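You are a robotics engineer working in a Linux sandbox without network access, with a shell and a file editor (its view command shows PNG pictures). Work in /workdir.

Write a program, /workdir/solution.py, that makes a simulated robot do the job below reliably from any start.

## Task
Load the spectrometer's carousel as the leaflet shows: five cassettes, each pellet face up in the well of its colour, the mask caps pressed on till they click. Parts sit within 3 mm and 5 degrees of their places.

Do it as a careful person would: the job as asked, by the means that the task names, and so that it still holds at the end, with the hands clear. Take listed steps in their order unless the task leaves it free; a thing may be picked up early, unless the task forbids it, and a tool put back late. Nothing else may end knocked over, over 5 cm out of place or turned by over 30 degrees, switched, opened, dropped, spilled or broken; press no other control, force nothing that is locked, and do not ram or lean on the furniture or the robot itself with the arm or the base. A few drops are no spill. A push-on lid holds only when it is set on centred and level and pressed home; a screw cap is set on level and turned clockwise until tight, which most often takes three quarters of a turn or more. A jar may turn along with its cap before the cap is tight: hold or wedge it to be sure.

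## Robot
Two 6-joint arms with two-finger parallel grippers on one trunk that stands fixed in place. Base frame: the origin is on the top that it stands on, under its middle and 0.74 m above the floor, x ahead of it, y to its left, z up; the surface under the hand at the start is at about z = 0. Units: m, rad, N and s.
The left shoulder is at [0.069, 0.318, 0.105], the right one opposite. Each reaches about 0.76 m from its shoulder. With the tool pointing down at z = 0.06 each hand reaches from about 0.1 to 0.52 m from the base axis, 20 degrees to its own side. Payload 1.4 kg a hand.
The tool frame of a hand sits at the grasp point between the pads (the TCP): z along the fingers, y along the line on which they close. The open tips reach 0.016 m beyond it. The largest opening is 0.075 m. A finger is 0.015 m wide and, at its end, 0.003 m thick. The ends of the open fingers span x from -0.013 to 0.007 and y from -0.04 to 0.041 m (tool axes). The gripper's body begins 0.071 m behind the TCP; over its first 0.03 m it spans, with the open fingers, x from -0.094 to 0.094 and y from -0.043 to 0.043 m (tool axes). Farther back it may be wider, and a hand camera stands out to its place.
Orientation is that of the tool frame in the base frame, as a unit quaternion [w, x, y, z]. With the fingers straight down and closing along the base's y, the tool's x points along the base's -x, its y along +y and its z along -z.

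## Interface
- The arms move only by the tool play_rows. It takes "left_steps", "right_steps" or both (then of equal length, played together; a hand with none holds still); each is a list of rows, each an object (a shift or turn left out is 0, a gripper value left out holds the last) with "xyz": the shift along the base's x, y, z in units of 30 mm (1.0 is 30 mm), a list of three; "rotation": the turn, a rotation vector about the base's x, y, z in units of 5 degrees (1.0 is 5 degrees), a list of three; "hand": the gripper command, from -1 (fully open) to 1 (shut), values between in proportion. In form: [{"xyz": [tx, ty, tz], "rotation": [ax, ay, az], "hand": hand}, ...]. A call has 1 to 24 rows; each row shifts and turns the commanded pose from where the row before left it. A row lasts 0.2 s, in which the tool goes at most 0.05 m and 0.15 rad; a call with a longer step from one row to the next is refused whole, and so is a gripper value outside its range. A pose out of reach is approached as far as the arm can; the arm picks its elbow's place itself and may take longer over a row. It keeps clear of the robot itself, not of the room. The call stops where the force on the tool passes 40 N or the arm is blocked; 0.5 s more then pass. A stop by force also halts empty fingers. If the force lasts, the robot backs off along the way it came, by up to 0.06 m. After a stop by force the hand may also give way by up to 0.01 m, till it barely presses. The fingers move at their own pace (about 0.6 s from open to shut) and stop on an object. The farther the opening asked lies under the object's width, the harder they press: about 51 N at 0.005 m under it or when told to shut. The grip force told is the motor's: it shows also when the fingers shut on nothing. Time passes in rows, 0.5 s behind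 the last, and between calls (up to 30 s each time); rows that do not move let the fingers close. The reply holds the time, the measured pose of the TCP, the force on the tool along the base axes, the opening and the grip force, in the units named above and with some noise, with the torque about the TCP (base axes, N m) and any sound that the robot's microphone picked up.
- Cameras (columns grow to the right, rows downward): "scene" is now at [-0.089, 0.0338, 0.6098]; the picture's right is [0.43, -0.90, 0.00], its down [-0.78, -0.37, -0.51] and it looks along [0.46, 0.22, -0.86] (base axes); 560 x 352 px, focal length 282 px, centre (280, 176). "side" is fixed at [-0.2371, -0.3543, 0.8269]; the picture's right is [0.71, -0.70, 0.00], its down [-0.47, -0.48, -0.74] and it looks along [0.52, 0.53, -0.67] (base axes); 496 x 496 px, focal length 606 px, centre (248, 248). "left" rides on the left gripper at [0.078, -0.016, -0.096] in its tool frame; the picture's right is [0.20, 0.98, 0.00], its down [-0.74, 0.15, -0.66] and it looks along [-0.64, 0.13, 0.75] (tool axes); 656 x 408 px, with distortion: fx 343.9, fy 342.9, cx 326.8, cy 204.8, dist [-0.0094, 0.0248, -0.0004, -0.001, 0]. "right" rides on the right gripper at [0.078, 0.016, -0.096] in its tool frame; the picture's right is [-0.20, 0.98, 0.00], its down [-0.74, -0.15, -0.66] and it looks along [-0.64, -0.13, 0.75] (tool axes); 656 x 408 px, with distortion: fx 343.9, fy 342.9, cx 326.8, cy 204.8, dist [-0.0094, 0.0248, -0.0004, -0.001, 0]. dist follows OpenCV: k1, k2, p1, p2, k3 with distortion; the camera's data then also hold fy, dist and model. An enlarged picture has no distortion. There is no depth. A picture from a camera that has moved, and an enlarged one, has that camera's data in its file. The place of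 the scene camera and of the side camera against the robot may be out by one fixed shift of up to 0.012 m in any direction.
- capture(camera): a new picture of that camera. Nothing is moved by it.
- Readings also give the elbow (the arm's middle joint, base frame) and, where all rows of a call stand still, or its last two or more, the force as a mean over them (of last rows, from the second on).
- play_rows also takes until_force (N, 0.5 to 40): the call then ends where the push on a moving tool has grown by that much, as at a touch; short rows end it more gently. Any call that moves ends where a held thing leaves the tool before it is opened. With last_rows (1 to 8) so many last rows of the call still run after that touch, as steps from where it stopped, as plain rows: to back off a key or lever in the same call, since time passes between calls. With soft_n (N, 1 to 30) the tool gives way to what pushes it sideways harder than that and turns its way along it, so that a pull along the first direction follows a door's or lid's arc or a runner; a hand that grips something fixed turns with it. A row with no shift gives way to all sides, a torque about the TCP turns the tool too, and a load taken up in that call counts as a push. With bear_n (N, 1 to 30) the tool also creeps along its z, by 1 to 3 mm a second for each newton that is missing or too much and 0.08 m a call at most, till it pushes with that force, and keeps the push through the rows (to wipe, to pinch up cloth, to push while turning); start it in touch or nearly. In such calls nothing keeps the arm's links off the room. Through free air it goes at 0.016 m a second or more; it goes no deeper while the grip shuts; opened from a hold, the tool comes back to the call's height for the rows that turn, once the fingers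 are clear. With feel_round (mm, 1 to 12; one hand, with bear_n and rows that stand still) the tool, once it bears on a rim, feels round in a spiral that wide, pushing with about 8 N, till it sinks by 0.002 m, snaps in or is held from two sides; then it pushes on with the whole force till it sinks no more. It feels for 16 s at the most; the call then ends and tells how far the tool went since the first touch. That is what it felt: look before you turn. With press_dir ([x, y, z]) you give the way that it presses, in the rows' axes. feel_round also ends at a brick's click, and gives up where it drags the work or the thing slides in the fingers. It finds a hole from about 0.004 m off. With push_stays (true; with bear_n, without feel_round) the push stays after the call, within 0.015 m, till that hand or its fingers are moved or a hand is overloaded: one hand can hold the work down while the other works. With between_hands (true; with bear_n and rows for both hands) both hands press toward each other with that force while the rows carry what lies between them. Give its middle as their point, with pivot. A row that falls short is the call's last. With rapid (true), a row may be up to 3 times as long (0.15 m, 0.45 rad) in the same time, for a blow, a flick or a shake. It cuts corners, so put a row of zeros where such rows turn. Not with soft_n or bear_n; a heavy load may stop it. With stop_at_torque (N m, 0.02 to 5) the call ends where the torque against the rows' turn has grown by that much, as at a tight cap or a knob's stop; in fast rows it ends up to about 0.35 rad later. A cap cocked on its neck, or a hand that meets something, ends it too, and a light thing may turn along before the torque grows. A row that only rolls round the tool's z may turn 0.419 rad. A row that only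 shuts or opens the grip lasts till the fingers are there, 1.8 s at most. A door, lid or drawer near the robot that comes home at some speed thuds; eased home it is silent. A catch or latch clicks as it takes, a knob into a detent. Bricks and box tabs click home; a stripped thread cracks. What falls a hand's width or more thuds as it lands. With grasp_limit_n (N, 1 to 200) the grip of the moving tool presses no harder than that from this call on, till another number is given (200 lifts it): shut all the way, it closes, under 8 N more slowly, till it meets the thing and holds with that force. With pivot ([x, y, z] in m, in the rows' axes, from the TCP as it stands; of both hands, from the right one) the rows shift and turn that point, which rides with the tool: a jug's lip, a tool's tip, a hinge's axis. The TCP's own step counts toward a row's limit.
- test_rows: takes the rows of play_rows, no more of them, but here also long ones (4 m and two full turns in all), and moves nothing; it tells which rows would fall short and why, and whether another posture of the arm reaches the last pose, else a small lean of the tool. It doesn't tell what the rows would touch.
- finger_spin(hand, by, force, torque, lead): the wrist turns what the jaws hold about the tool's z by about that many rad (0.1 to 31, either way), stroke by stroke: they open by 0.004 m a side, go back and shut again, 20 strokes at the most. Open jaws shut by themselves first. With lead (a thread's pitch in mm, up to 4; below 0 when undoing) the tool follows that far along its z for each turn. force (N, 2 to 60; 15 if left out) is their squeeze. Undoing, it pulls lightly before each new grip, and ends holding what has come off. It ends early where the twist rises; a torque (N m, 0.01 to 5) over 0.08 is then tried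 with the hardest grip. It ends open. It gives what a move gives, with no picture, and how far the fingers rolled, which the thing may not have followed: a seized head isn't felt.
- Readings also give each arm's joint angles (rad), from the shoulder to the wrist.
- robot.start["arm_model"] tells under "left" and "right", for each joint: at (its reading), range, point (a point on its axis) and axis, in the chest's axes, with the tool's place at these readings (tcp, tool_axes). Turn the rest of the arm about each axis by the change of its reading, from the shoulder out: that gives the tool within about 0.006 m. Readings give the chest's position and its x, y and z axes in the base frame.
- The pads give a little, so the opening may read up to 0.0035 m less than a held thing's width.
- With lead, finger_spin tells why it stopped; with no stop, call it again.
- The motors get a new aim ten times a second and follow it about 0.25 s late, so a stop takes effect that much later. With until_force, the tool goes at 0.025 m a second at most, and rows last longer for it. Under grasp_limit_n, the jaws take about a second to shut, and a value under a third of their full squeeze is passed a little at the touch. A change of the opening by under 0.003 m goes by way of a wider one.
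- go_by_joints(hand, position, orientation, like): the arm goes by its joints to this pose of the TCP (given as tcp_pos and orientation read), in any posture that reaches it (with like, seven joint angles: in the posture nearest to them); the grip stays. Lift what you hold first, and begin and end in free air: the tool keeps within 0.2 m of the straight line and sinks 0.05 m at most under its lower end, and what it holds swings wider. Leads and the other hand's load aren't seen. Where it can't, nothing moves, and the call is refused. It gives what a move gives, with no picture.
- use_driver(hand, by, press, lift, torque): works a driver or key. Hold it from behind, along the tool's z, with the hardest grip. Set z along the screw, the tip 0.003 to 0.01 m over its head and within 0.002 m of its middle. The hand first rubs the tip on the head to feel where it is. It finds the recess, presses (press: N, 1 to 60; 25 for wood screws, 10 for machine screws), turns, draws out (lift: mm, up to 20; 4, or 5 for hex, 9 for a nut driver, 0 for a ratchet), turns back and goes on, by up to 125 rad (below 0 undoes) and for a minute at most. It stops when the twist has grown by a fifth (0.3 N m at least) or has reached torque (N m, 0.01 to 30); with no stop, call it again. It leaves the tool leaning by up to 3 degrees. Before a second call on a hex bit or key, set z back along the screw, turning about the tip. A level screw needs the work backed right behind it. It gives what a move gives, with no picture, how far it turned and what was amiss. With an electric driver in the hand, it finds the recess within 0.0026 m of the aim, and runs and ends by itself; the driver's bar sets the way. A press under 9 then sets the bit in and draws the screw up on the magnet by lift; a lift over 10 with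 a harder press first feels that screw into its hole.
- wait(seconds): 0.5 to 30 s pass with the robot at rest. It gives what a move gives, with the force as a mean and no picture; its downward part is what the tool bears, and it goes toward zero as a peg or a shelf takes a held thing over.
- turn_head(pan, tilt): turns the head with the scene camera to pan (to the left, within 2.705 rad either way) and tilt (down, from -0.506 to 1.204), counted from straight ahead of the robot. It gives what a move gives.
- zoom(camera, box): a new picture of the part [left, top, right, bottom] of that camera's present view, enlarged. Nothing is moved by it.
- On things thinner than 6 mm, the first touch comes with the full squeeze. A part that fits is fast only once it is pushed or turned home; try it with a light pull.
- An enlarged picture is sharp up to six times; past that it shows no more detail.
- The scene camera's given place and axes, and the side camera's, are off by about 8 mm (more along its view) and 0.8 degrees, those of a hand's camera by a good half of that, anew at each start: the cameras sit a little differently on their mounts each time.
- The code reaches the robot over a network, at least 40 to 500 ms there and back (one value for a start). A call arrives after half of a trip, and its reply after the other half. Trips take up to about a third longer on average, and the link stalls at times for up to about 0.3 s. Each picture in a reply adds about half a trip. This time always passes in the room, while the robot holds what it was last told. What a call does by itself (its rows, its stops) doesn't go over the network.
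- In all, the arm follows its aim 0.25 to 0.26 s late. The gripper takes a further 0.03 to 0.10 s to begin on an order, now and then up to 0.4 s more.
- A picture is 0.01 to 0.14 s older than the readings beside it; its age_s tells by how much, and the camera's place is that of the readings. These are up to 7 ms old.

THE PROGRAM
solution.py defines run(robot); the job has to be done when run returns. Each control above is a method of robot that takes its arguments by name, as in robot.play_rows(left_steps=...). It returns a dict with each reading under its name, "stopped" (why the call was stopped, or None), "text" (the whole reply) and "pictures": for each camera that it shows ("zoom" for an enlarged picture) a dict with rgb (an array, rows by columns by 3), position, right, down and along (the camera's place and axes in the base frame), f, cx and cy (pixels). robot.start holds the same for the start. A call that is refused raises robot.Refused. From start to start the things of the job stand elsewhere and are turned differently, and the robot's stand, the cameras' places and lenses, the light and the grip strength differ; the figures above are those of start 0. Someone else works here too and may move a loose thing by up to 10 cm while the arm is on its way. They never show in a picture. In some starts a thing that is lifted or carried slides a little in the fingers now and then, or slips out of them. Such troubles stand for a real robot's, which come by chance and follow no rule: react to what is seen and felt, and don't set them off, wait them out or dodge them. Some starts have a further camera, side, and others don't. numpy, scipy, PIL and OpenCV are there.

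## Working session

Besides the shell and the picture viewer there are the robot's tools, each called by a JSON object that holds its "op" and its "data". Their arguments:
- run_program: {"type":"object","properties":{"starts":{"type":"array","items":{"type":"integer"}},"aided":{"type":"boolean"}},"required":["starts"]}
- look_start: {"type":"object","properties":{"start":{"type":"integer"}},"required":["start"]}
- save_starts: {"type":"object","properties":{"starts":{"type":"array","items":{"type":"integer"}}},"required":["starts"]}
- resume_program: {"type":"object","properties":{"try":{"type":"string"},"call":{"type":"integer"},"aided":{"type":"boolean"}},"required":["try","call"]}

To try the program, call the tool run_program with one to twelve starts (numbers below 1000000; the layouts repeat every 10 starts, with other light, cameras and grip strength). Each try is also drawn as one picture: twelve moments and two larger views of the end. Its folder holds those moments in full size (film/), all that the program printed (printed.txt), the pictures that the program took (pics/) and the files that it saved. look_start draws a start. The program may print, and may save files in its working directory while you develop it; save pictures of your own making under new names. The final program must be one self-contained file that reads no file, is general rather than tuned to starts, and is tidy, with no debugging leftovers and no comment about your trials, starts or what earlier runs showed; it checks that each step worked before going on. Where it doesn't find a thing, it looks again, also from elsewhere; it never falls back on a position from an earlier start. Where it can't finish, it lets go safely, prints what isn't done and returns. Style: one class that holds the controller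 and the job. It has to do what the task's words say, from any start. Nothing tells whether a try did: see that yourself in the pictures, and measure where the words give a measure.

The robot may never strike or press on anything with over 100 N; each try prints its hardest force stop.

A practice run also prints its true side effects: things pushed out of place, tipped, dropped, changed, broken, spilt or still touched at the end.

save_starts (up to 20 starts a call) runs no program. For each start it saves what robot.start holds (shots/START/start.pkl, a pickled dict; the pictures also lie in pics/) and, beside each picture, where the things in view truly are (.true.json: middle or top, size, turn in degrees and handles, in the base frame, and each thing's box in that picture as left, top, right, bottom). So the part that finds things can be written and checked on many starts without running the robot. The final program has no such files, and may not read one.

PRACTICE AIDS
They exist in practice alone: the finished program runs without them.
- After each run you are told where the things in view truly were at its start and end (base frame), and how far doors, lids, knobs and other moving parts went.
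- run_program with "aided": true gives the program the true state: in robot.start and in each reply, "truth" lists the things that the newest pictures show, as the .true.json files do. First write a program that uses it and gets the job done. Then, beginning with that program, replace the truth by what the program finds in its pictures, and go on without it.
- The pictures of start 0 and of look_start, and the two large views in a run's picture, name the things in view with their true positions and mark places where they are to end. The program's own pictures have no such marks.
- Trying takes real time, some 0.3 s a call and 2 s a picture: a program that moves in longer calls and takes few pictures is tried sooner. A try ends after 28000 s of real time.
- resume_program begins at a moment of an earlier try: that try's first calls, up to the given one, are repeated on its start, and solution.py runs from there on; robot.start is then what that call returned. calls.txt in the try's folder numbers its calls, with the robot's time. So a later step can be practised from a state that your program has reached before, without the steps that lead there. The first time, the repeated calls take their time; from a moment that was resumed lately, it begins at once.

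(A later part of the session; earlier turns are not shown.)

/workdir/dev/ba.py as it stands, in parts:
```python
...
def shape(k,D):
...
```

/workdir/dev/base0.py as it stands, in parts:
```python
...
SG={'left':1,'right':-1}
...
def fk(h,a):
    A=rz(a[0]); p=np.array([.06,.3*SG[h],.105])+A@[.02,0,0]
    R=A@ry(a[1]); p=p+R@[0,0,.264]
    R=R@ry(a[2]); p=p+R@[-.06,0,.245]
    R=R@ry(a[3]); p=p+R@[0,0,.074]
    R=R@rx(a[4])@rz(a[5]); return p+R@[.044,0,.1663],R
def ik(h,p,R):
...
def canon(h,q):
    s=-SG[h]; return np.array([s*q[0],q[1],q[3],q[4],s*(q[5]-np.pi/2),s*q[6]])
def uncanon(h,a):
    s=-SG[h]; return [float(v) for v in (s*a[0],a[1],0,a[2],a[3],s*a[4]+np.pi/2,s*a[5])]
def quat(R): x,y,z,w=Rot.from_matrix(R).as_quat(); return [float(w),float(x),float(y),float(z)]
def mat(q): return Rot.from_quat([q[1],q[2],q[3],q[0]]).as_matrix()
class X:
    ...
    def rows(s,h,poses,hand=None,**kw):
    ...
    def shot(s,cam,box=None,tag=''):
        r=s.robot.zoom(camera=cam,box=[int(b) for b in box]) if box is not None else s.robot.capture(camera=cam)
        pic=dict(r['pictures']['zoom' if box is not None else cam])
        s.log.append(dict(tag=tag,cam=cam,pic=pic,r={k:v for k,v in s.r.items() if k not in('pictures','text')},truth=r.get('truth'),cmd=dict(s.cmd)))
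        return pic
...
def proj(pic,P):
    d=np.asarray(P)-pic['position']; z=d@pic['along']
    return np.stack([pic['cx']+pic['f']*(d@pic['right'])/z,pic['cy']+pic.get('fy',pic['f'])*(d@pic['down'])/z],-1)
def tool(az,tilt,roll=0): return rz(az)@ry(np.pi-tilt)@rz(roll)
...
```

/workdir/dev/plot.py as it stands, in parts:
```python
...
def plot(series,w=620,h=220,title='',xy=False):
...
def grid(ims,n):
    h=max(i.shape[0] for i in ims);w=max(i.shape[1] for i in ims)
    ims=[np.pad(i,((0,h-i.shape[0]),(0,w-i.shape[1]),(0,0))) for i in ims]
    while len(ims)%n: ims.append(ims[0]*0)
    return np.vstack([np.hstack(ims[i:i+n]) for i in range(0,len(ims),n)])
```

```bash
cd /workdir/dev; cat > f1.py <<'E'
import pickle,numpy as np
from base0 import *
from plot import *
np.set_printoptions(precision=2,suppress=True,linewidth=180)
L=pickle.load(open('/workdir/runs/004_start0/log.pkl','rb'))+pickle.load(open('/workdir/runs/006_start0/log.pkl','rb'))
o=[]
for e in L:
    r=e['r']; p=e['pic']; R=mat(r['left_orientation']); q=canon('left',r['left_joint angles']); a=ik('left',np.array(r['left_tcp_pos']),R)
    P,Rq=fk('left',q)
    o.append(np.r_[R.T@(np.array(p['position'])-r['left_tcp_pos'])*1e3,Rq.T@(np.array(p['position'])-P)*1e3,(a-q)*1e3,R.T@p['along']*1e3,Rq.T@p['along']*1e3])
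o=np.array(o); print(o.mean(0)); print(o.std(0)); print(L[0]['pic']['position'],L[0]['pic']['along'],L[0]['r'])
rec=pickle.load(open('/workdir/runs/004_start0/rec.pkl','rb'))
C=np.array([r[0] for r in rec]);Q=np.array([r[1] for r in rec])
ims=[]
for j in range(6):
    for b in range(3):
        s=slice(68*b,68*b+68); c0=C[s][0,j]
        ims.append(plot([(C[s,j]-c0)*1e3,(Q[s,j]-c0)*1e3],w=600,h=230,title='J%d'%j))
cv2.imwrite('../m.png',grid(ims,3))
E
python3 f1.py
```

```text
[  77.9   -16.19  -96.13   77.79  -16.16  -96.18    0.31    0.08   -0.49    0.11    0.32   -0.1  -643.55  133.76  753.64 -643.73  133.83  753.47]
[0.24 0.39 0.21 0.22 0.4  0.15 0.66 1.07 1.12 1.3  1.14 1.04 0.89 0.87 0.75 0.94 0.75 0.8 ]
[0.19 0.29 0.21] [ 0.66  0.13 -0.74] {'stopped': None, 'clock': 179.1, 'left_tcp_pos': [0.2722, 0.3018, 0.1199], 'left_orientation': [0.01, -0.003, 1.0, -0.004], 'left_ft_force': [-1.7, 1.8, -0.6], 'left_mean force': [-1.22, 1.7, -0.16], 'left_torque': [-0.07, -0.03, -0.01], 'left_opening': 0.0752, 'left_finger_force': 0.0, 'left_joint angles': [-0.014, -0.079, 0.0, 1.918, 1.283, 1.56, -0.01], 'left_elbow': [0.059, 0.2963, 0.3656], 'right_tcp_pos': [0.3981, -0.2951, 0.1211], 'right_orientation': [-0.01, -0.01, 1.0, 0.007], 'right_ft_force': [0.6, -1.1, 0.2], 'right_mean force': [-0.1, 0.01, -0.15], 'right_torque': [-0.01, 0.02, 0.0], 'right_opening': 0.0748, 'right_finger_force': 0.0, 'right_joint angles': [0.009, 0.452, 0.0, 1.288, 1.421, 1.557, -0.012], 'right_elbow': [0.1963, -0.2987, 0.3412], 'chest position': [-0.0, 0.0002, 0.1048], 'chest axes': [[1.0, 0.0, 0.0], [0.0, 1.0, 0.0], [0.0, 0.0, 1.0]], 'head pan, tilt': [0.445, 1.038], 'truth': [{'name': 'cassette body', 'centre': [0.195, 0.449, 0.016], 'size': [0.052, 0.052, 0.032], 'yaw': 84.0, 'tilt': 0, 'foot_top_z':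 [0.0, 0.032]}, {'name': 'pellet support', 'centre': [0.309, 0.548, 0.02], 'size': [0.039, 0.039, 0.039], 'yaw': -110.0, 'tilt': 0, 'foot_top_z': [0.0, 0.039]}, {'name': 'red ore pellet', 'centre': [0.114, 0.092, 0.006], 'size': [0.032, 0.032, 0.011], 'yaw': -127.0, 'tilt': 0, 'foot_top_z': [0.0, 0.011]}, {'name': 'cassette body', 'centre': [0.311, 0.653, 0.016], 'size': [0.052, 0.052, 0.032], 'yaw': -99.0, 'tilt': 0, 'foot_top_z': [0.0, 0.032]}, {'name': 'pellet support', 'centre': [0.454, 0.652, 0.02], 'size': [0.039, 0.039, 0.039], 'yaw': -24.0, 'tilt': 0, 'foot_top_z': [0.0, 0.039]}, {'name': 'white ore pellet', 'centre': [0.342, -0.016, 0.006], 'size': [0.032, 0.032, 0.011], 'yaw': -166.0, 'tilt': 0, 'foot_top_z': [0.0, 0.011]}, {'name': 'cassette body', 'centre': [0.219, 0.687, 0.016], 'size': [0.052, 0.052, 0.032], 'yaw': -163.0, 'tilt': 0, 'foot_top_z': [0.0, 0.032]}, {'name': 'pellet support', 'centre': [0.114, 0.51, 0.02], 'size': [0.039, 0.039, 0.039], 'yaw': 167.0, 'tilt': 0, 'foot_top_z': [0.0, 0.039]}, {'name': 'orange ore pellet', 'centre': [0.449, 0.301, 0.006], 'size': [0.032, 0.032, 0.011], 'yaw': -168.0, 'tilt': 0, 'foot_top_z': [0.0, 0.011]}, {'name': 'cassette body', 'centre': [0.304, 0.471, 0.016], 'size': [0.052, 0.052, 0.032], 'yaw': -119.0, 'tilt': 0, 'foot_top_z': [0.0, 0.032]}, {'name': 'pellet support', 'centre': [0.433, 0.72, 0.02], 'size': [0.039, 0.039, 0.039], 'yaw': 152.0, 'tilt': 0, 'foot_top_z': [0.0, 0.039]}, {'name': 'black ore pellet', 'centre': [0.242, 0.046, 0.006], 'size': [0.032, 0.032, 0.011], 'yaw': 112.0, 'tilt': 0, 'foot_top_z': [0.0, 0.011]}, {'name': 'cassette body', 'centre': [0.399, 0.473, 0.016], 'size': [0.052, 0.052, 0.032], 'yaw': 77.0, 'tilt': 0, 'foot_top_z': [0.0, 0.032]}, {'name': 'pellet support', 'centre': [0.281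, 0.769, 0.02], 'size': [0.039, 0.039, 0.039], 'yaw': 156.0, 'tilt': 0, 'foot_top_z': [0.0, 0.039]}, {'name': 'green ore pellet', 'centre': [0.314, 0.178, 0.006], 'size': [0.032, 0.032, 0.011], 'yaw': 65.0, 'tilt': 0, 'foot_top_z': [0.0, 0.011]}, {'name': 'mask cap', 'centre': [0.145, 0.175, 0.015], 'size': [0.055, 0.055, 0.031], 'yaw': 150.0, 'tilt': 0, 'foot_top_z': [0.0, 0.031]}]}
```

View /workdir/m.png

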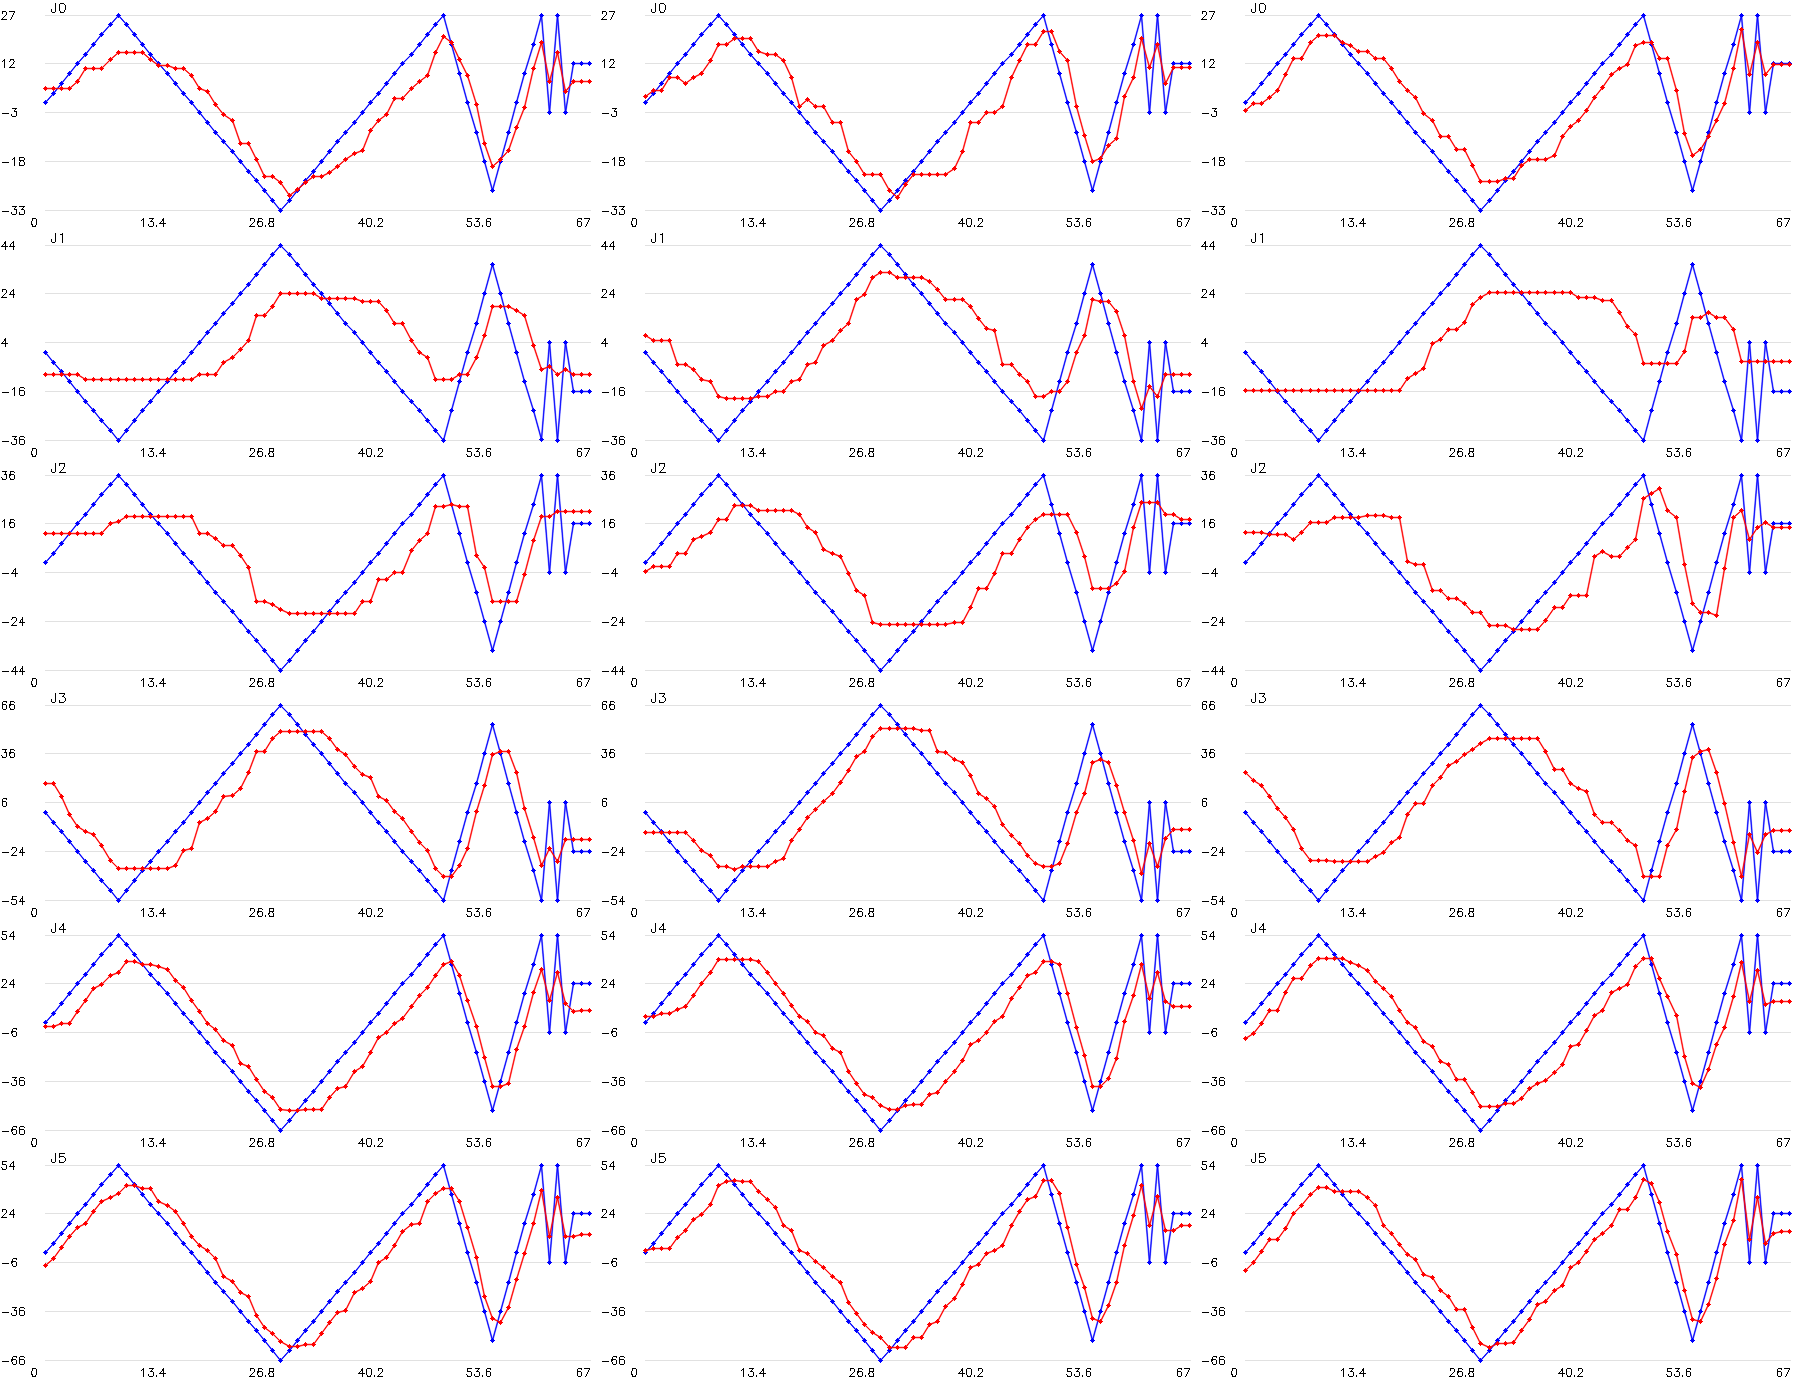

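```bash
cd /workdir/dev; cat e1.py; python3 -c "
import pickle,numpy as np,cv2
from plot import grid
L=pickle.load(open('../runs/003_start0/log.pkl','rb'))
for i,e in enumerate(L): print(i,e['tag'],e['cam'],e['pic']['rgb'].shape,round(e['pic']['f']),e['r']['left_tcp_pos'],e['r']['right_tcp_pos'],e['r']['right_opening'],e['r']['left_opening'])
cv2.imwrite('../m.png',grid([e['pic']['rgb'][:,:,::-1] for e in L],3))
"
```

```text
def run(robot):
    x=X(robot); h='right'
    side=robot.start['pictures']['side']
    p=np.array([.36,-.02,.30])
    v=p-side['position']; v/=np.linalg.norm(v)
    for name,axis,sg in [('y',1,1),('y',1,-1),('x',0,1),('x',0,-1),('z',2,-1)]:
        best=None
        for ang in np.arange(0,6.28,.05):
            u=np.cross(v,[0,0,1]);u/=np.linalg.norm(u); w=np.cross(v,u)
            e=np.cos(ang)*u+np.sin(ang)*w
            R=np.zeros((3,3)); R[:,axis]=sg*v; R[:,(axis+1)%3]=e; R[:,(axis+2)%3]=np.cross(sg*v,e)
            a=ik(h,p+R@[0.02,0,.08],R)
            if a is not None:
                m=min((a-LO).min(),(HI-a).min())
                if best is None or m>best[0]: best=(m,a)
        print(name,sg,best)
        if best is None or __name__=='__main__': continue
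        x.joints(h,best[1]); print(x.err(h),x.q(h),x.r[h+'_ft_force'])
        c=proj(side,p)
        for hand in (-1,1):
            x.line(h,x.cmd[h][0],hand=hand); print(x.err(h),x.r[h+'_opening'])
            x.shot('side',[c[0]-110,c[1]-110,c[0]+110,c[1]+110],tag=f'{name}{sg}{hand}')
    x.joints(h,ik(h,np.array([.40,-.25,.12]),ry(np.pi-.3)),hand=-1)
    for hand in (-1,0,1):
        x.line(h,x.cmd[h][0],hand=hand); x.shot(h,tag='hand')
    print('small steps')
    for d in ([1,0,0],[-1,0,0],[0,1,0],[0,-1,0],[0,0,-1],[0,0,1]):
        for i in range(6):
            p0=x.pose(h)[0]
            x.line(h,x.cmd[h][0]+np.array(d)*.001); print(d,np.round((x.pose(h)[0]-p0)*1e3,1),x.err(h),x.r[h+'_ft_force'],x.r['clock'])
    for d in ([1,0,0],[-1,0,0],[0,1,0],[0,-1,0],[0,0,-1],[0,0,1]):
        for i in range(2):
            p0=x.pose(h)[0]
            x.line(h,x.cmd[h][0]+np.array(d)*.02); print(d,np.round((x.pose(h)[0]-p0)*1e3,1),x.err(h),x.r[h+'_ft_force'],x.r['clock'])
        x.r=robot.wait(seconds=2); print('wait',x.err(h),x.r[h+'_ft_force'])
    x.save()
if __name__=='__main__':
    class R: start=pickle.load(open('/workdir/shots/0/start.pkl','rb'))
    try: run(R)
    except AttributeError as e: print(e)
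0 y1-1 side (496, 496, 3) 1367 [0.1862, 0.6285, 0.1062] [0.3495, 0.0598, 0.3159] 0.0748 0.0752
1 y11 side (496, 496, 3) 1367 [0.1862, 0.6285, 0.1062] [0.3447, 0.0571, 0.3221] 0.0001 0.0752
2 y-1-1 side (496, 496, 3) 1367 [0.1863, 0.6285, 0.1062] [0.3079, 0.0468, 0.2922] 0.0746 0.0752
3 y-11 side (496, 496, 3) 1367 [0.1863, 0.6285, 0.1062] [0.3083, 0.047, 0.292] 0.0 0.0752
4 x1-1 side (496, 496, 3) 1367 [0.1863, 0.6285, 0.1062] [0.3448, 0.062, 0.2923] 0.075 0.0752
5 x11 side (496, 496, 3) 1367 [0.1863, 0.6285, 0.1062] [0.3447, 0.062, 0.2923] 0.0001 0.0752
6 hand right (408, 656, 3) 344 [0.1863, 0.6285, 0.1062] [0.3963, -0.2462, 0.1076] 0.0753 0.0752
7 hand right (408, 656, 3) 344 [0.1863, 0.6285, 0.1062] [0.3965, -0.2462, 0.1078] 0.0379 0.0752
8 hand right (408, 656, 3) 344 [0.1863, 0.6285, 0.1062] [0.3966, -0.2463, 0.108] 0.0001 0.0752
```

View /workdir/m.png

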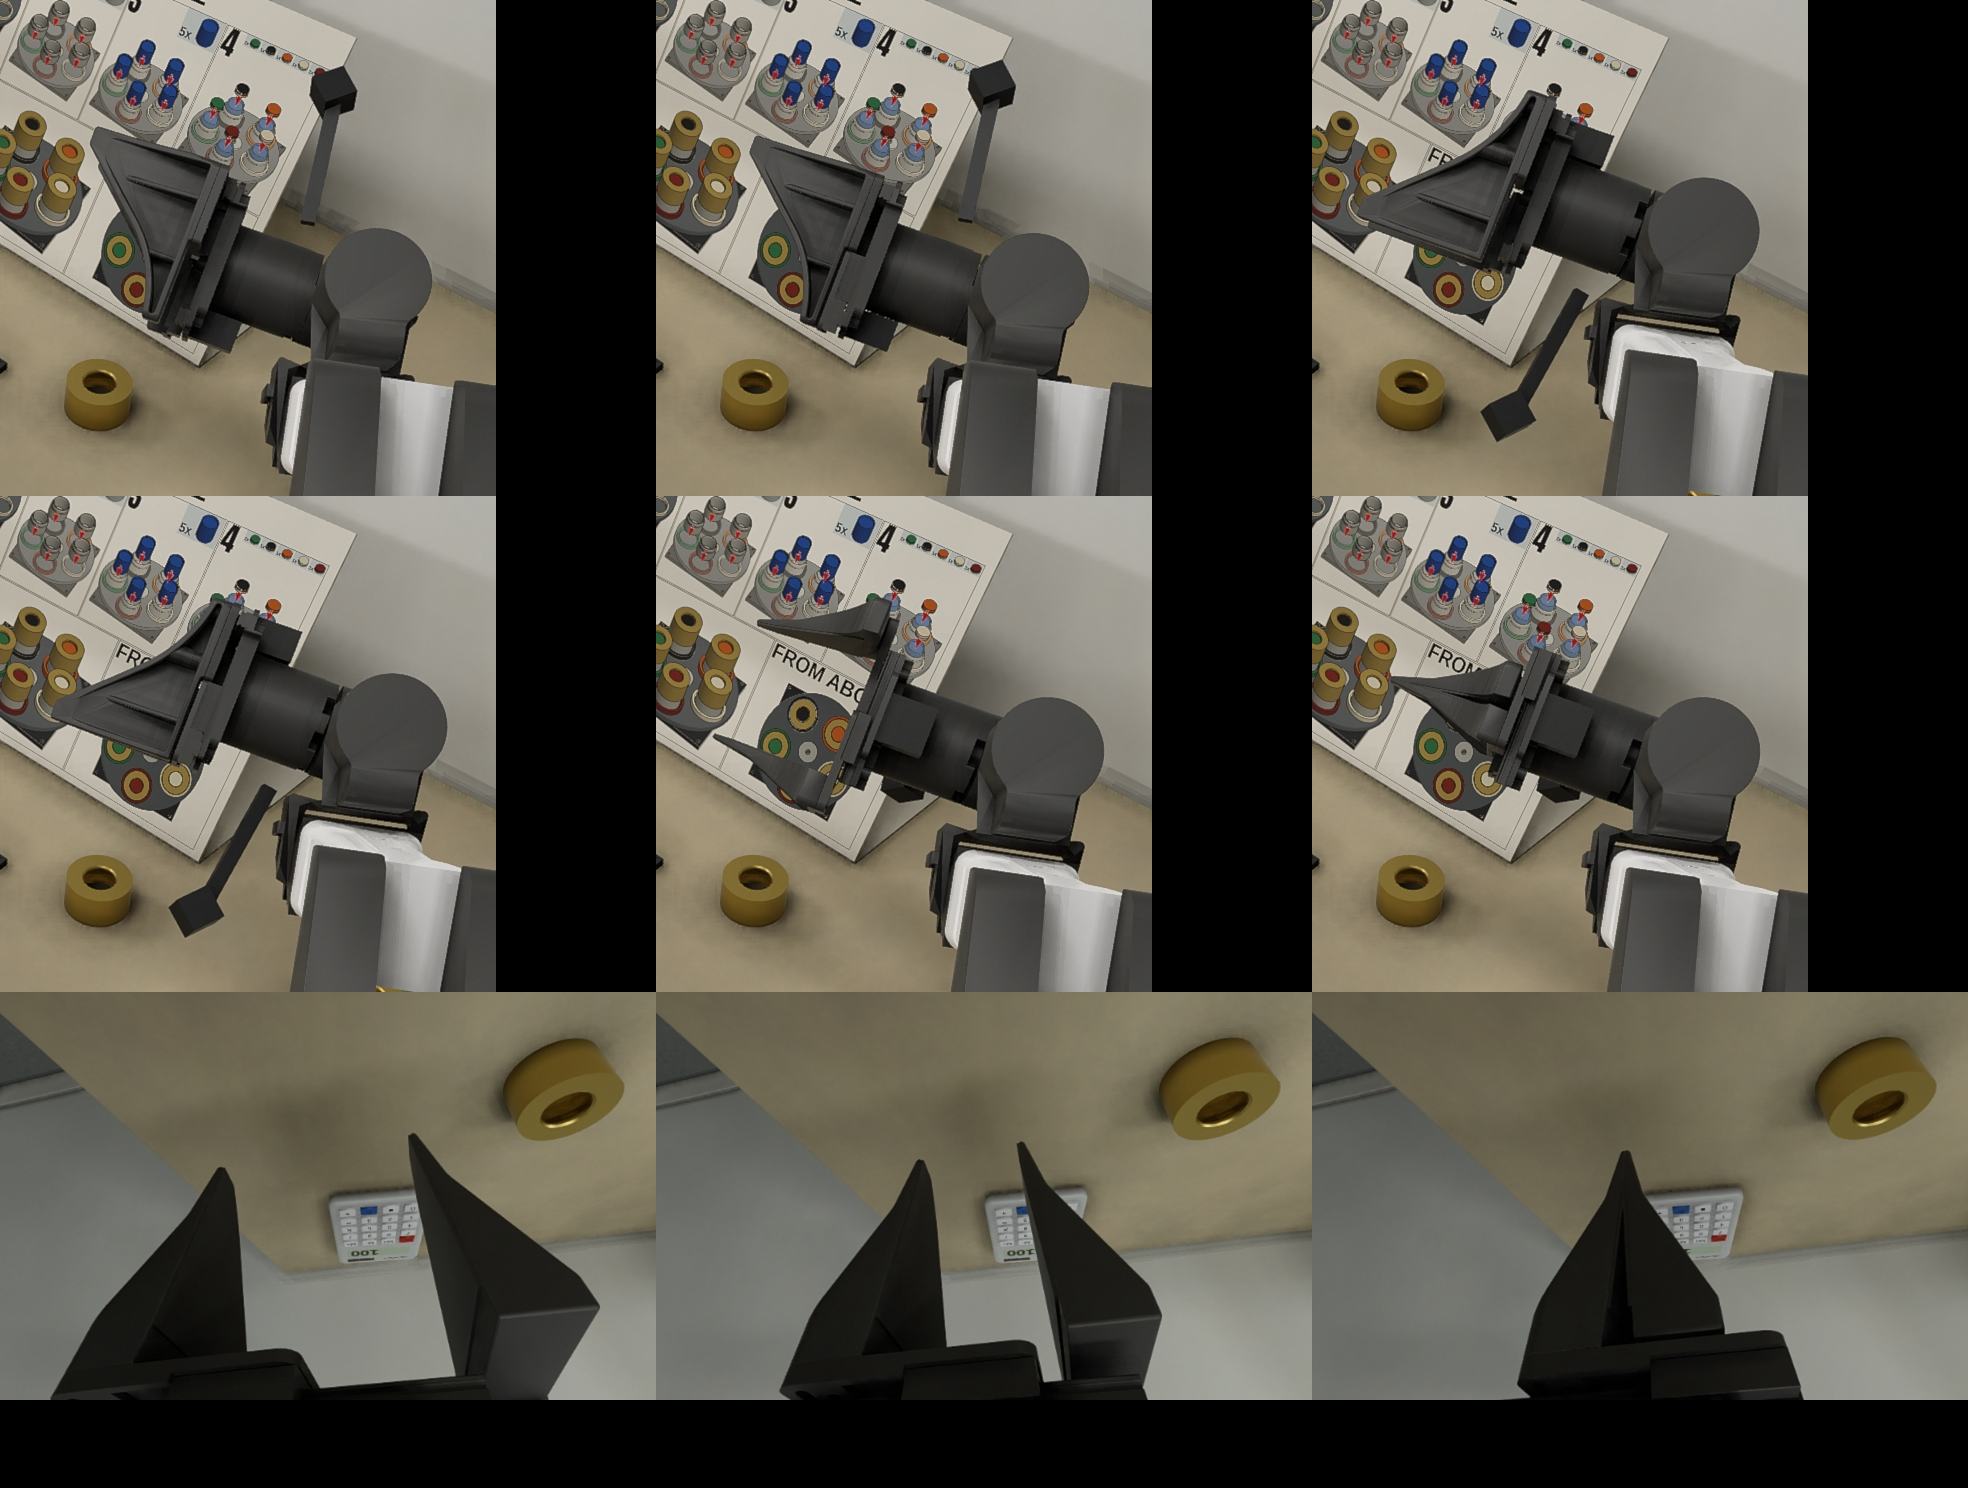

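```bash
cd /workdir/dev; python3 km.py; python3 - <<'E'
import pickle,sys
sys.path.insert(0,'/workdir/dev')
from ba import *
V,D,T=pickle.load(open('ba2.pkl','rb'))
print({k:round(float(v),2) for k,v in D.items()}); print(T)
E
```

```text
[[ 77.68 -15.99 -96.25]
 [ 77.32 -16.15 -96.48]
 [ 77.66 -16.58 -96.32]] [0.6  1.15 1.19 1.41 1.12 1.  ]
base+off [0.35 0.54 0.55 0.56 0.75 0.51] 
 cam [ 0.83  0.27 -2.07 -0.88 -2.21 -1.98] off [ 0.8   1.07  2.2  10.91  7.89 -3.52] flex [0. 0. 0.] base [16.22  5.13 -5.25  0.93 -2.47  0.8 ] play [0. 0. 0. 0. 0. 0.]
+flex [0.35 0.53 0.3  0.32 0.4  0.5 ] 
 cam [ 0.8   0.13 -1.97 -0.86 -2.2   0.89] off [ 0.9   0.04  0.88 11.17  8.13 -3.42] flex [ 1.04  1.35 14.98] base [16.5   5.34 -2.78  1.2  -2.52  0.9 ] play [0. 0. 0. 0. 0. 0.]
+play [0.27 0.33 0.31 0.33 0.35 0.35] 
 cam [ 0.8   0.12 -1.99 -0.63 -2.23  0.98] off [ 0.86 -0.04  0.89 11.7   8.05 -3.43] flex [ 0.97  0.78 13.42] base [16.72  5.28 -3.29  1.16 -2.59  0.86] play [-2.64  0.94 -0.38 -1.12 -0.34 -1.1 ]
{'b_ro': 22.54, 'b_ri': 20.83, 'b_h': 32.0, 'b_R': 25.94, 'b_sh': 24.16, 'b_lo': 2.0, 's_R': 19.44, 's_h': 39.0, 's_ri': 17.44, 's_lo': 2.62, 'p_r': 15.71, 'p_h': 10.68, 'p_R': 15.8, 'p_cup': 5.38, 'p_lo': 0.4, 'c_R': 27.28, 'c_h': 31.78, 'c_ho': 14.58, 'c_hi': 13.19, 'c_hz': 29.71, 'c_lo': 0.76, 'w_R': 33.0, 'w_c': 28.52, 'w_r': 26.52, 'w_h': 29.88, 'w_cz': 27.73, 'w_f': 21.95, 'pcd': 70.07, 'd_R': 107.74, 'h_R': 19.8, 'h_z': 25.34, 'cx': 315.19, 'cy': 299.95, 'yaw': 314.16}
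[('body', array([195.29, 448.76,   0.  ])), ('sup', array([308.68, 548.14,   0.  ])), ('pel', array([113.8 ,  92.37,   0.  ])), ('body', array([311.17, 653.16,   0.  ])), ('sup', array([454.14, 651.96,   0.  ])), ('pel', array([342.29, -15.79,   0.  ])), ('body', array([219.18, 686.87,   0.  ])), ('sup', array([113.73, 510.11,   0.  ])), ('pel', array([449.22, 300.55,   0.  ])), ('body', array([304.19, 471.29,   0.  ])), ('sup', array([432.93, 720.02,   0.  ])), ('pel', array([242.07,  46.17,   0.  ])), ('body', array([398.87, 472.92,   0.  ])), ('sup', array([280.71, 768.86,   0.  ])), ('pel', array([314.06, 177.78,   0.  ])), ('cap', array([144.67, 174.83,   0.  ]))]
```

```bash
cd /workdir/dev; cat > base1.py <<'E'
np.set_printoptions(precision=1,suppress=True,linewidth=180)
def rv(w): return Rot.from_rotvec(w).as_matrix()
def grav(a):
    s2=np.sin(a[1]); s3=np.sin(a[1]+a[2]-.24); s4=np.sin(a[1]+a[2]+a[3])
    t4=.12*.9*s4; t3=t4+.252*1.6*s3; t2=t3+.264*2.9*s2
    return np.array([0,t2,t3,t4,0,0])*9.8
CAL0=dict(off=np.array([.9,.04,.88,11.17,8.13,-3.42])/200,flex=np.array([0,1.04,1.35,14.98,0,0])/1e3,sh=np.array([16.5,5.34,-2.78])/1e3,Rb=rv(np.array([1.2,-2.52,.9])/200))
NOCAL=dict(off=np.zeros(6),flex=np.zeros(6),sh=np.zeros(3),Rb=np.eye(3))
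class Y(X):
    def __init__(s,robot,cal=CAL0):
        X.__init__(s,robot); s.c={h:s.q(h) for h in SG}; s.cal={'left':cal,'right':NOCAL}; s.rec=[]
    def true(s,h,q=None):
        q=s.q(h) if q is None else q; k=s.cal[h]; p,R=fk(h,q+k['off']+k['flex']*grav(q)); b=np.array([.06,.3*SG[h],0])
        return b+k['sh']+k['Rb']@(p-b),k['Rb']@R
    def solve(s,h,p,R):
        k=s.cal[h]; b=np.array([.06,.3*SG[h],0]); a=ik(h,b+k['Rb'].T@(p-b-k['sh']),k['Rb'].T@R)
        return None if a is None else a-k['off']-k['flex']*grav(a)
    def az(s,h,p): d=np.array(p[:2])-[.06,.3*SG[h]]-s.cal[h]['sh'][:2]; return np.arctan2(d[1],d[0])
    def lag(s,q):
        g=abs(grav(q)); return np.array([.008,.005+.0022*g[1],.006+.0024*g[2],.017,.017,.012])
    def send(s,h,C,hand=None,tag='',**kw):
        P=[];c=s.c[h]
        for d in C:
            n=1
            while True:
                Q=[fk(h,c+(d-c)*t) for t in np.arange(n+1)/n]
                if all(np.linalg.norm(u[0]-v[0])<.045 and Rot.from_matrix(u[1]@v[1].T).magnitude()<.14 for u,v in zip(Q,Q[1:])): break
                n+=1
            P+=Q[1:]; c=d
        q0=s.q(h); s.cmd[h]=fk(h,s.c[h]); s.rows(h,P,hand,**kw); s.c[h]=c
        s.rec.append(dict(tag=tag,c=c,q0=q0,q=s.q(h),n=len(P),r={k:v for k,v in s.r.items() if k not in('pictures','truth')}))
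    def follow(s,h,Q,hand=None,tag='free',**kw):
        q=s.q(h); off=s.c[h]-q; C=[]
        for d in Q:
            mv=abs(d-q)>.0015; off=np.where(mv,np.sign(d-q)*s.lag(d),off if len(Q)>1 else 0); q=np.where(mv,d,q); C.append(q+off)
        s.send(h,C,hand,tag,**kw); s.rec[-1]['goal']=Q[-1]
    def jmove(s,h,a,hand=None):
        q=s.q(h); n=int(np.ceil(abs(a-q).max()/.1)); s.follow(h,[q+(a-q)*t for t in np.arange(1,n+1)/n],hand)
    def lmove(s,h,p,R=None,step=.03,hand=None,**kw):
        p0,R0=s.true(h); R=R0 if R is None else R; w=Rot.from_matrix(R@R0.T).as_rotvec(); p=np.array(p)
        n=int(max(1,np.ceil(np.linalg.norm(p-p0)/step),np.ceil(np.linalg.norm(w)/.1)))
        Q=[s.solve(h,p0+(p-p0)*t,rv(w*t)@R0) for t in np.arange(1,n+1)/n]
        assert all(q is not None for q in Q),'no ik'
        s.follow(h,Q,hand,**kw)
    def jac(s,h,q,pt=np.zeros(3)):
        p,R=s.true(h,q); J=np.zeros((6,6))
        for j in range(6):
            p2,R2=s.true(h,q+np.eye(6)[j]*1e-5); J[:3,j]=(p2+R2@pt-p-R@pt)/1e-5; J[3:,j]=Rot.from_matrix(R2@R.T).as_rotvec()/1e-5
        return J
    def settle(s,h,p,tol=.0006,n=5,js=[1,3,4]):
        o=[]
        for i in range(n+1):
            e=p-s.true(h)[0]; o.append(e*1e3)
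            if np.linalg.norm(e)<tol or i==n: break
            q=s.q(h); J=s.jac(h,q)[:3][:,js]; d=np.zeros(6); d[js]=np.linalg.solve(J.T@J+np.eye(len(js))*.03**2,J.T@e); s.follow(h,[q+d],tag='settle')
        print('  settle',*o)
    def grip(s,h,w,n=1,**kw): s.send(h,[s.c[h]]*n,hand=float(1-2*w/.075),tag='grip',**kw)
    def show(s,h,tag=''):
        p,R=s.true(h); print(tag,'p',p*1e3,'tilt %.1f'%np.degrees(np.arccos(-R[2,2])),'lag',(s.c[h]-s.q(h))*1e3,'F',s.r[h+'_ft_force'],'op',s.r[h+'_opening'],s.r[h+'_finger_force'],'t',s.r['clock'])
    def truth(s,p):
        T=s.r.get('truth') or []
        if T: t=min(T,key=lambda t:np.linalg.norm(np.array(t['centre'])-p)); print('   truth',t['name'],t['centre'],t['tilt'],t['foot_top_z'])
    def sync(s,h,q):
        p,R=fk(h,q); s.r=s.robot.go_by_joints(hand=h,position=p.tolist(),orientation=quat(R),like=uncanon(h,q)); s.c[h]=q.copy(); s.show(h,'sync')
    def side(s,p,size=.07,tag=''):
        pic=s.robot.start['pictures']['side']; u=proj(pic,p)+[2,-4]; k=max(42,pic['f']*size/np.linalg.norm(p-np.array(pic['position']))); s.shot('side',[u[0]-k,u[1]-k,u[0]+k,u[1]+k],tag)
    def save(s): X.save(s); pickle.dump(s.rec,open('rec.pkl','wb'))
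E
cat > e4.py <<'E'
def run(robot):
    x=Y(robot); h='left'; th=.35
    x.sync(h,x.solve(h,np.array([.25,.55,.13]),tool(.9,th)))
    well=np.array([.2452,.300])
    for name,xy,dia,tip,seat,entry in [('body',(.3042,.4713),.052,.013,.022,.030),('sup',(.3087,.5481),.039,.031,.025,.054),('pel',(.2421,.0462),.032,.004,.061,.064),('cap',(.1447,.1748),.055,.014,.046,.054)]:
        print('=====',name)
        R=tool(x.az(h,xy),th); tcp=np.r_[xy,tip]-R@[-.002,0,.016]
        x.jmove(h,x.solve(h,np.r_[tcp[:2],.12],R),hand=1-2*min(.075,dia+.018)/.075)
        x.lmove(h,tcp+[0,0,.04],R); x.shot(h,tag='above')
        x.lmove(h,tcp,R,step=.01); x.settle(h,tcp); x.show(h,'at'); x.shot(h,tag='at')
        x.grip(h,0); x.show(h,'closed'); p,R=x.true(h); foot=R.T@(np.r_[xy,0]-p)
        x.lmove(h,np.r_[p[:2],.125],R); x.show(h,'lifted')
        R=tool(x.az(h,well),th); tcp=np.r_[well,0]-R@foot
        x.jmove(h,x.solve(h,np.r_[tcp[:2],.125],R))
        top=max(entry,.072 if name=='cap' else 0)
        x.lmove(h,tcp+[0,0,top+.004],R,step=.01); x.settle(h,tcp+[0,0,top+.004]); x.show(h,'hover'); x.shot(h,tag='hover'); x.truth(np.r_[well,top+.01]); x.side(np.r_[well,.06],tag='hover')
        for z in list(np.arange(top,seat,-.004))+[seat,seat-.002]:
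            x.lmove(h,tcp+[0,0,z],R,step=.002,tag='ins'); p,Rn=x.true(h); print('  z',round(z*1e3,1),(p+Rn@foot-np.r_[well,0])*1e3,x.r[h+'_ft_force'],(x.c[h]-x.q(h))*1e3)
        if name=='cap':
            q=x.q(h); J=x.jac(h,q,foot)[:3]; K=np.array([80,80,80,10,10,10.])
            x.shot(h,tag='prepress'); x.truth(np.r_[well,.06])
            for F in (4,8,12,16,20,25,30):
                q=x.q(h); x.send(h,[q+J.T@[0,0,-F]/K],tag='press'); p,Rn=x.true(h); print('  F',F,(p+Rn@foot-np.r_[well,0])*1e3,x.r[h+'_ft_force'],(x.c[h]-x.q(h))*1e3)
                if 'click' in x.r['text']: print(x.r['text']); break
            x.shot(h,tag='pressed'); x.truth(np.r_[well,.06])
        x.send(h,[x.q(h)]); x.grip(h,min(.075,dia+.012)); x.show(h,'open')
        p,R=x.true(h); x.lmove(h,p+[0,0,.04],R,step=.01); x.shot(h,tag='after'); x.truth(np.r_[well,seat+.01]); x.side(np.r_[well,.06],tag='after')
        x.lmove(h,np.r_[p[:2],.13],R); x.save()
E
cat base0.py base1.py e4.py > ../solution.py
```

```text
(no output)
```

{"op": "run_program", "data": {"starts": [0], "aided": true}}

```text
start 0: the program crashed; ended at 51 s after 40 calls; force stops 0; side effects: none; picture: runs/007_start0/film.png
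truly, at the start (base frame, m): cassette body middle [0.195, 0.449, 0.016], turned 84.0 degrees; pellet support middle [0.309, 0.548, 0.02], turned -110.0 degrees; red ore pellet middle [0.114, 0.092, 0.006], turned -127.0 degrees; cassette body middle [0.311, 0.653, 0.016], turned -99.0 degrees; pellet support middle [0.454, 0.652, 0.02], turned -24.0 degrees; white ore pellet middle [0.342, -0.016, 0.006], turned -166.0 degrees; cassette body middle [0.219, 0.687, 0.016], turned -163.0 degrees; pellet support middle [0.114, 0.51, 0.02], turned 167.0 degrees; orange ore pellet middle [0.449, 0.301, 0.006], turned -168.0 degrees; cassette body middle [0.304, 0.471, 0.016], turned -119.0 degrees; pellet support middle [0.433, 0.72, 0.02], turned 152.0 degrees; black ore pellet middle [0.242, 0.046, 0.006], turned 112.0 degrees; cassette body middle [0.399, 0.473, 0.016], turned 77.0 degrees; pellet support middle [0.281, 0.769, 0.02], turned 156.0 degrees; green ore pellet middle [0.314, 0.178, 0.006], turned 65.0 degrees; mask cap middle [0.145, 0.175, 0.015], turned 150.0 degrees
truly, at the end (base frame, m): cassette body middle [0.195, 0.449, 0.016], turned 84.0 degrees; pellet support middle [0.309, 0.548, 0.02], turned -110.0 degrees; red ore pellet middle [0.114, 0.092, 0.006], turned -127.0 degrees; cassette body middle [0.311, 0.653, 0.016], turned -99.0 degrees; pellet support middle [0.454, 0.652, 0.02], turned -24.0 degrees; white ore pellet middle [0.342, -0.016, 0.006], turned -166.0 degrees; cassette body middle [0.219, 0.687, 0.016], turned -163.0 degrees; pellet support middle [0.114, 0.51, 0.02], turned 167.0 degrees; orange ore pellet middle [0.449, 0.301, 0.006], turned -168.0 degrees; cassette body middle [0.243, 0.297, 0.043], turned -156.0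 degrees; pellet support middle [0.433, 0.72, 0.02], turned 152.0 degrees; black ore pellet middle [0.242, 0.046, 0.006], turned 112.0 degrees; cassette body middle [0.399, 0.473, 0.016], turned 77.0 degrees; pellet support middle [0.281, 0.769, 0.02], turned 156.0 degrees; green ore pellet middle [0.314, 0.178, 0.006], turned 65.0 degrees; mask cap middle [0.145, 0.175, 0.015], turned 150.0 degrees
2 0.0 t 1.4
===== body
  settle [-0.4  1.8 -0.9] [-0.1 -0.1  1. ] [-0.3 -0.2  0.1]
at p [298.5 467.1  27.3] tilt 19.5 lag [  2.  -15.4   2.   16.1   3.    0. ] F [0.7, 2.2, -0.3] op 0.0698 0.2 t 7.0
closed p [298.1 466.9  27.2] tilt 19.3 lag [  2.  -15.4   2.   14.1   3.    0. ] F [1.3, 2.1, 0.1] op 0.0511 50.7 t 8.6
lifted p [300.2 469.6 123.5] tilt 19.8 lag [ -1.  -17.  -19.6  34.7   3.    0. ] F [0.7, -0.3, -3.9] op 0.0511 50.3 t 10.0
  | left hand out of reach, approached as far as the arm can: row 4 (row 4: the arm would meet the robot's body; short by 0.003 m and 0.0 rad)
  settle [  4.7   0.8 -29.2] [ -0.7  -0.7 -24.7] [ -1.6   0.5 -24.8] [ -3.5  -0.2 -23.7] [  1.7   0.4 -25.5] [ -3.8   0.1 -18.8]
hover p [241.1 300.5  79.9] tilt 23.5 lag [  0.   46.   57.  -76.7 -16.8  -2. ] F [-4.8, 0.2, -4.0] op 0.0511 51.0 t 18.2
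   truth cassette body [0.239, 0.3, 0.068] 43 [0.033, 0.102]
  z 30.0 [-4.5  0.6 58.7] [2.9, 0.4, 3.1] [  -0.9  -38.2  152.4 -166.6   -4.5   -0.5]
  z 26.0 [-3.  -0.7 59.3] [3.7, -1.8, 2.6] [   8.1  -36.   169.5 -179.6   14.1   13. ]
  | left hand out of reach, approached as far as the arm can: row 19 (row 19: the arm would meet the robot's body; short by 0.004 m and 0.017 rad)
  z 22.0 [-2.3 -0.8 56.6] [3.1, -1.6, 1.5] [   8.1  -44.1  178.6 -186.9  -19.5    9.6]
  z 20.0 [-3.6 -0.8 56.4] [3.2, 0.3, 3.5] [   8.1  -41.5  186.1 -200.7  -17.6   -8.5]
open p [236.6 298.6 118.6] tilt 15.5 lag [   1.  -44.  161. -145.   -5.   -1.] F [-2.4, 0.5, -2.6] op 0.0638 0.1 t 36.1
   truth cassette body [0.243, 0.297, 0.043] 12 [0.019, 0.066]
===== sup
  settle [  3.7   7.3 -37.9] [ -3.4   0.1 -32. ] [ -1.4   1.8 -32.8] [ -2.1   0.9 -30.7] [ -3.4   0.1 -29.8] [ -0.6   2.6 -30.8]
at p [304.2 540.2  76.2] tilt 9.7 lag [   0.    27.1  110.  -128.   -30.6    1. ] F [-6.0, -5.9, -2.5] op 0.0575 0.1 t 49.5
closed p [300.3 536.2  78.3] tilt 11.3 lag [   0.    23.1  115.  -158.   -30.6    1. ] F [-5.9, -6.9, -3.6] op 0.0002 38.5 t 50.9
Traceback (most recent call last):
  File "solution.py", line 158, in run
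    x.lmove(h,np.r_[p[:2],.125],R); x.show(h,'lifted')
    ~~~~~~~^^^^^^^^^^^^^^^^^^^^^^^
  File "solution.py", line 122, in lmove
    assert all(q is not None for q in Q),'no ik'
           ~~~^^^^^^^^^^^^^^^^^^^^^^^^^^
AssertionError: no ik
```

```bash
cd /workdir; head -c 1500 runs/007_start0/printed.txt; cat > dev/sh.py <<'E'
import sys,glob,cv2
sys.path.insert(0,'/workdir/dev')
from plot import grid
d=glob.glob('/workdir/runs/%s*'%sys.argv[1])[0]; a=int(sys.argv[2]); b=int(sys.argv[3]); n=int(sys.argv[4]) if len(sys.argv)>4 else 3
F=[f for f in sorted(glob.glob(d+'/pics/*.png'),key=lambda f:int(f.split('/')[-1].split('_')[0])) if a<=int(f.split('/')[-1].split('_')[0])<=b]
ims=[]
for f in F:
    im=cv2.imread(f); im=cv2.resize(im,None,fx=408/im.shape[0],fy=408/im.shape[0]); cv2.putText(im,f.split('/')[-1][:-4],(5,18),0,.6,(0,255,255),2); ims.append(im)
im=grid(ims,n); s=min(1,1500/im.shape[1]); cv2.imwrite('/workdir/m.png',cv2.resize(im,None,fx=s,fy=s,interpolation=cv2.INTER_AREA))
E
python3 dev/sh.py 007 1 99
```

```text
sync p [244.8 546.  133.4] tilt 18.2 lag [ -3.2  -6.6  24.8 -51.6 -15.7 -80.9] F [0.1, 4.2, 3.9] op 0.0752 0.0 t 1.4
===== body
  settle [-0.4  1.8 -0.9] [-0.1 -0.1  1. ] [-0.3 -0.2  0.1]
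at p [298.5 467.1  27.3] tilt 19.5 lag [  2.  -15.4   2.   16.1   3.    0. ] F [0.7, 2.2, -0.3] op 0.0698 0.2 t 7.0
closed p [298.1 466.9  27.2] tilt 19.3 lag [  2.  -15.4   2.   14.1   3.    0. ] F [1.3, 2.1, 0.1] op 0.0511 50.7 t 8.6
lifted p [300.2 469.6 123.5] tilt 19.8 lag [ -1.  -17.  -19.6  34.7   3.    0. ] F [0.7, -0.3, -3.9] op 0.0511 50.3 t 10.0
  | left hand out of reach, approached as far as the arm can: row 4 (row 4: the arm would meet the robot's body; short by 0.003 m and 0.0 rad)
  settle [  4.7   0.8 -29.2] [ -0.7  -0.7 -24.7] [ -1.6   0.5 -24.8] [ -3.5  -0.2 -23.7] [  1.7   0.4 -25.5] [ -3.8   0.1 -18.8]
hover p [241.1 300.5  79.9] tilt 23.5 lag [  0.   46.   57.  -76.7 -16.8  -2. ] F [-4.8, 0.2, -4.0] op 0.0511 51.0 t 18.2
   truth cassette body [0.239, 0.3, 0.068] 43 [0.033, 0.102]
  z 30.0 [-4.5  0.6 58.7] [2.9, 0.4, 3.1] [  -0.9  -38.2  152.4 -166.6   -4.5   -0.5]
  z 26.0 [-3.  -0.7 59.3] [3.7, -1.8, 2.6] [   8.1  -36.   169.5 -179.6   14.1   13. ]
  | left hand out of reach, approached as far as the arm can: row 19 (row 19: the arm would meet the robot's body; short by 0.004 m and 0.017 rad)
  z 22.0 [-2.3 -0.8 56.6] [3.1, -1.6, 1.5] [   8.1  -44.1  178.6 -186.9  -19.5    9.6]
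  z 20.0 [-3.6 -0.8 56.4] [3.2, 0.3, 3.5] [   8.1  -41.5  186.1 -200.7  -17.6   -8.5]
open 
```

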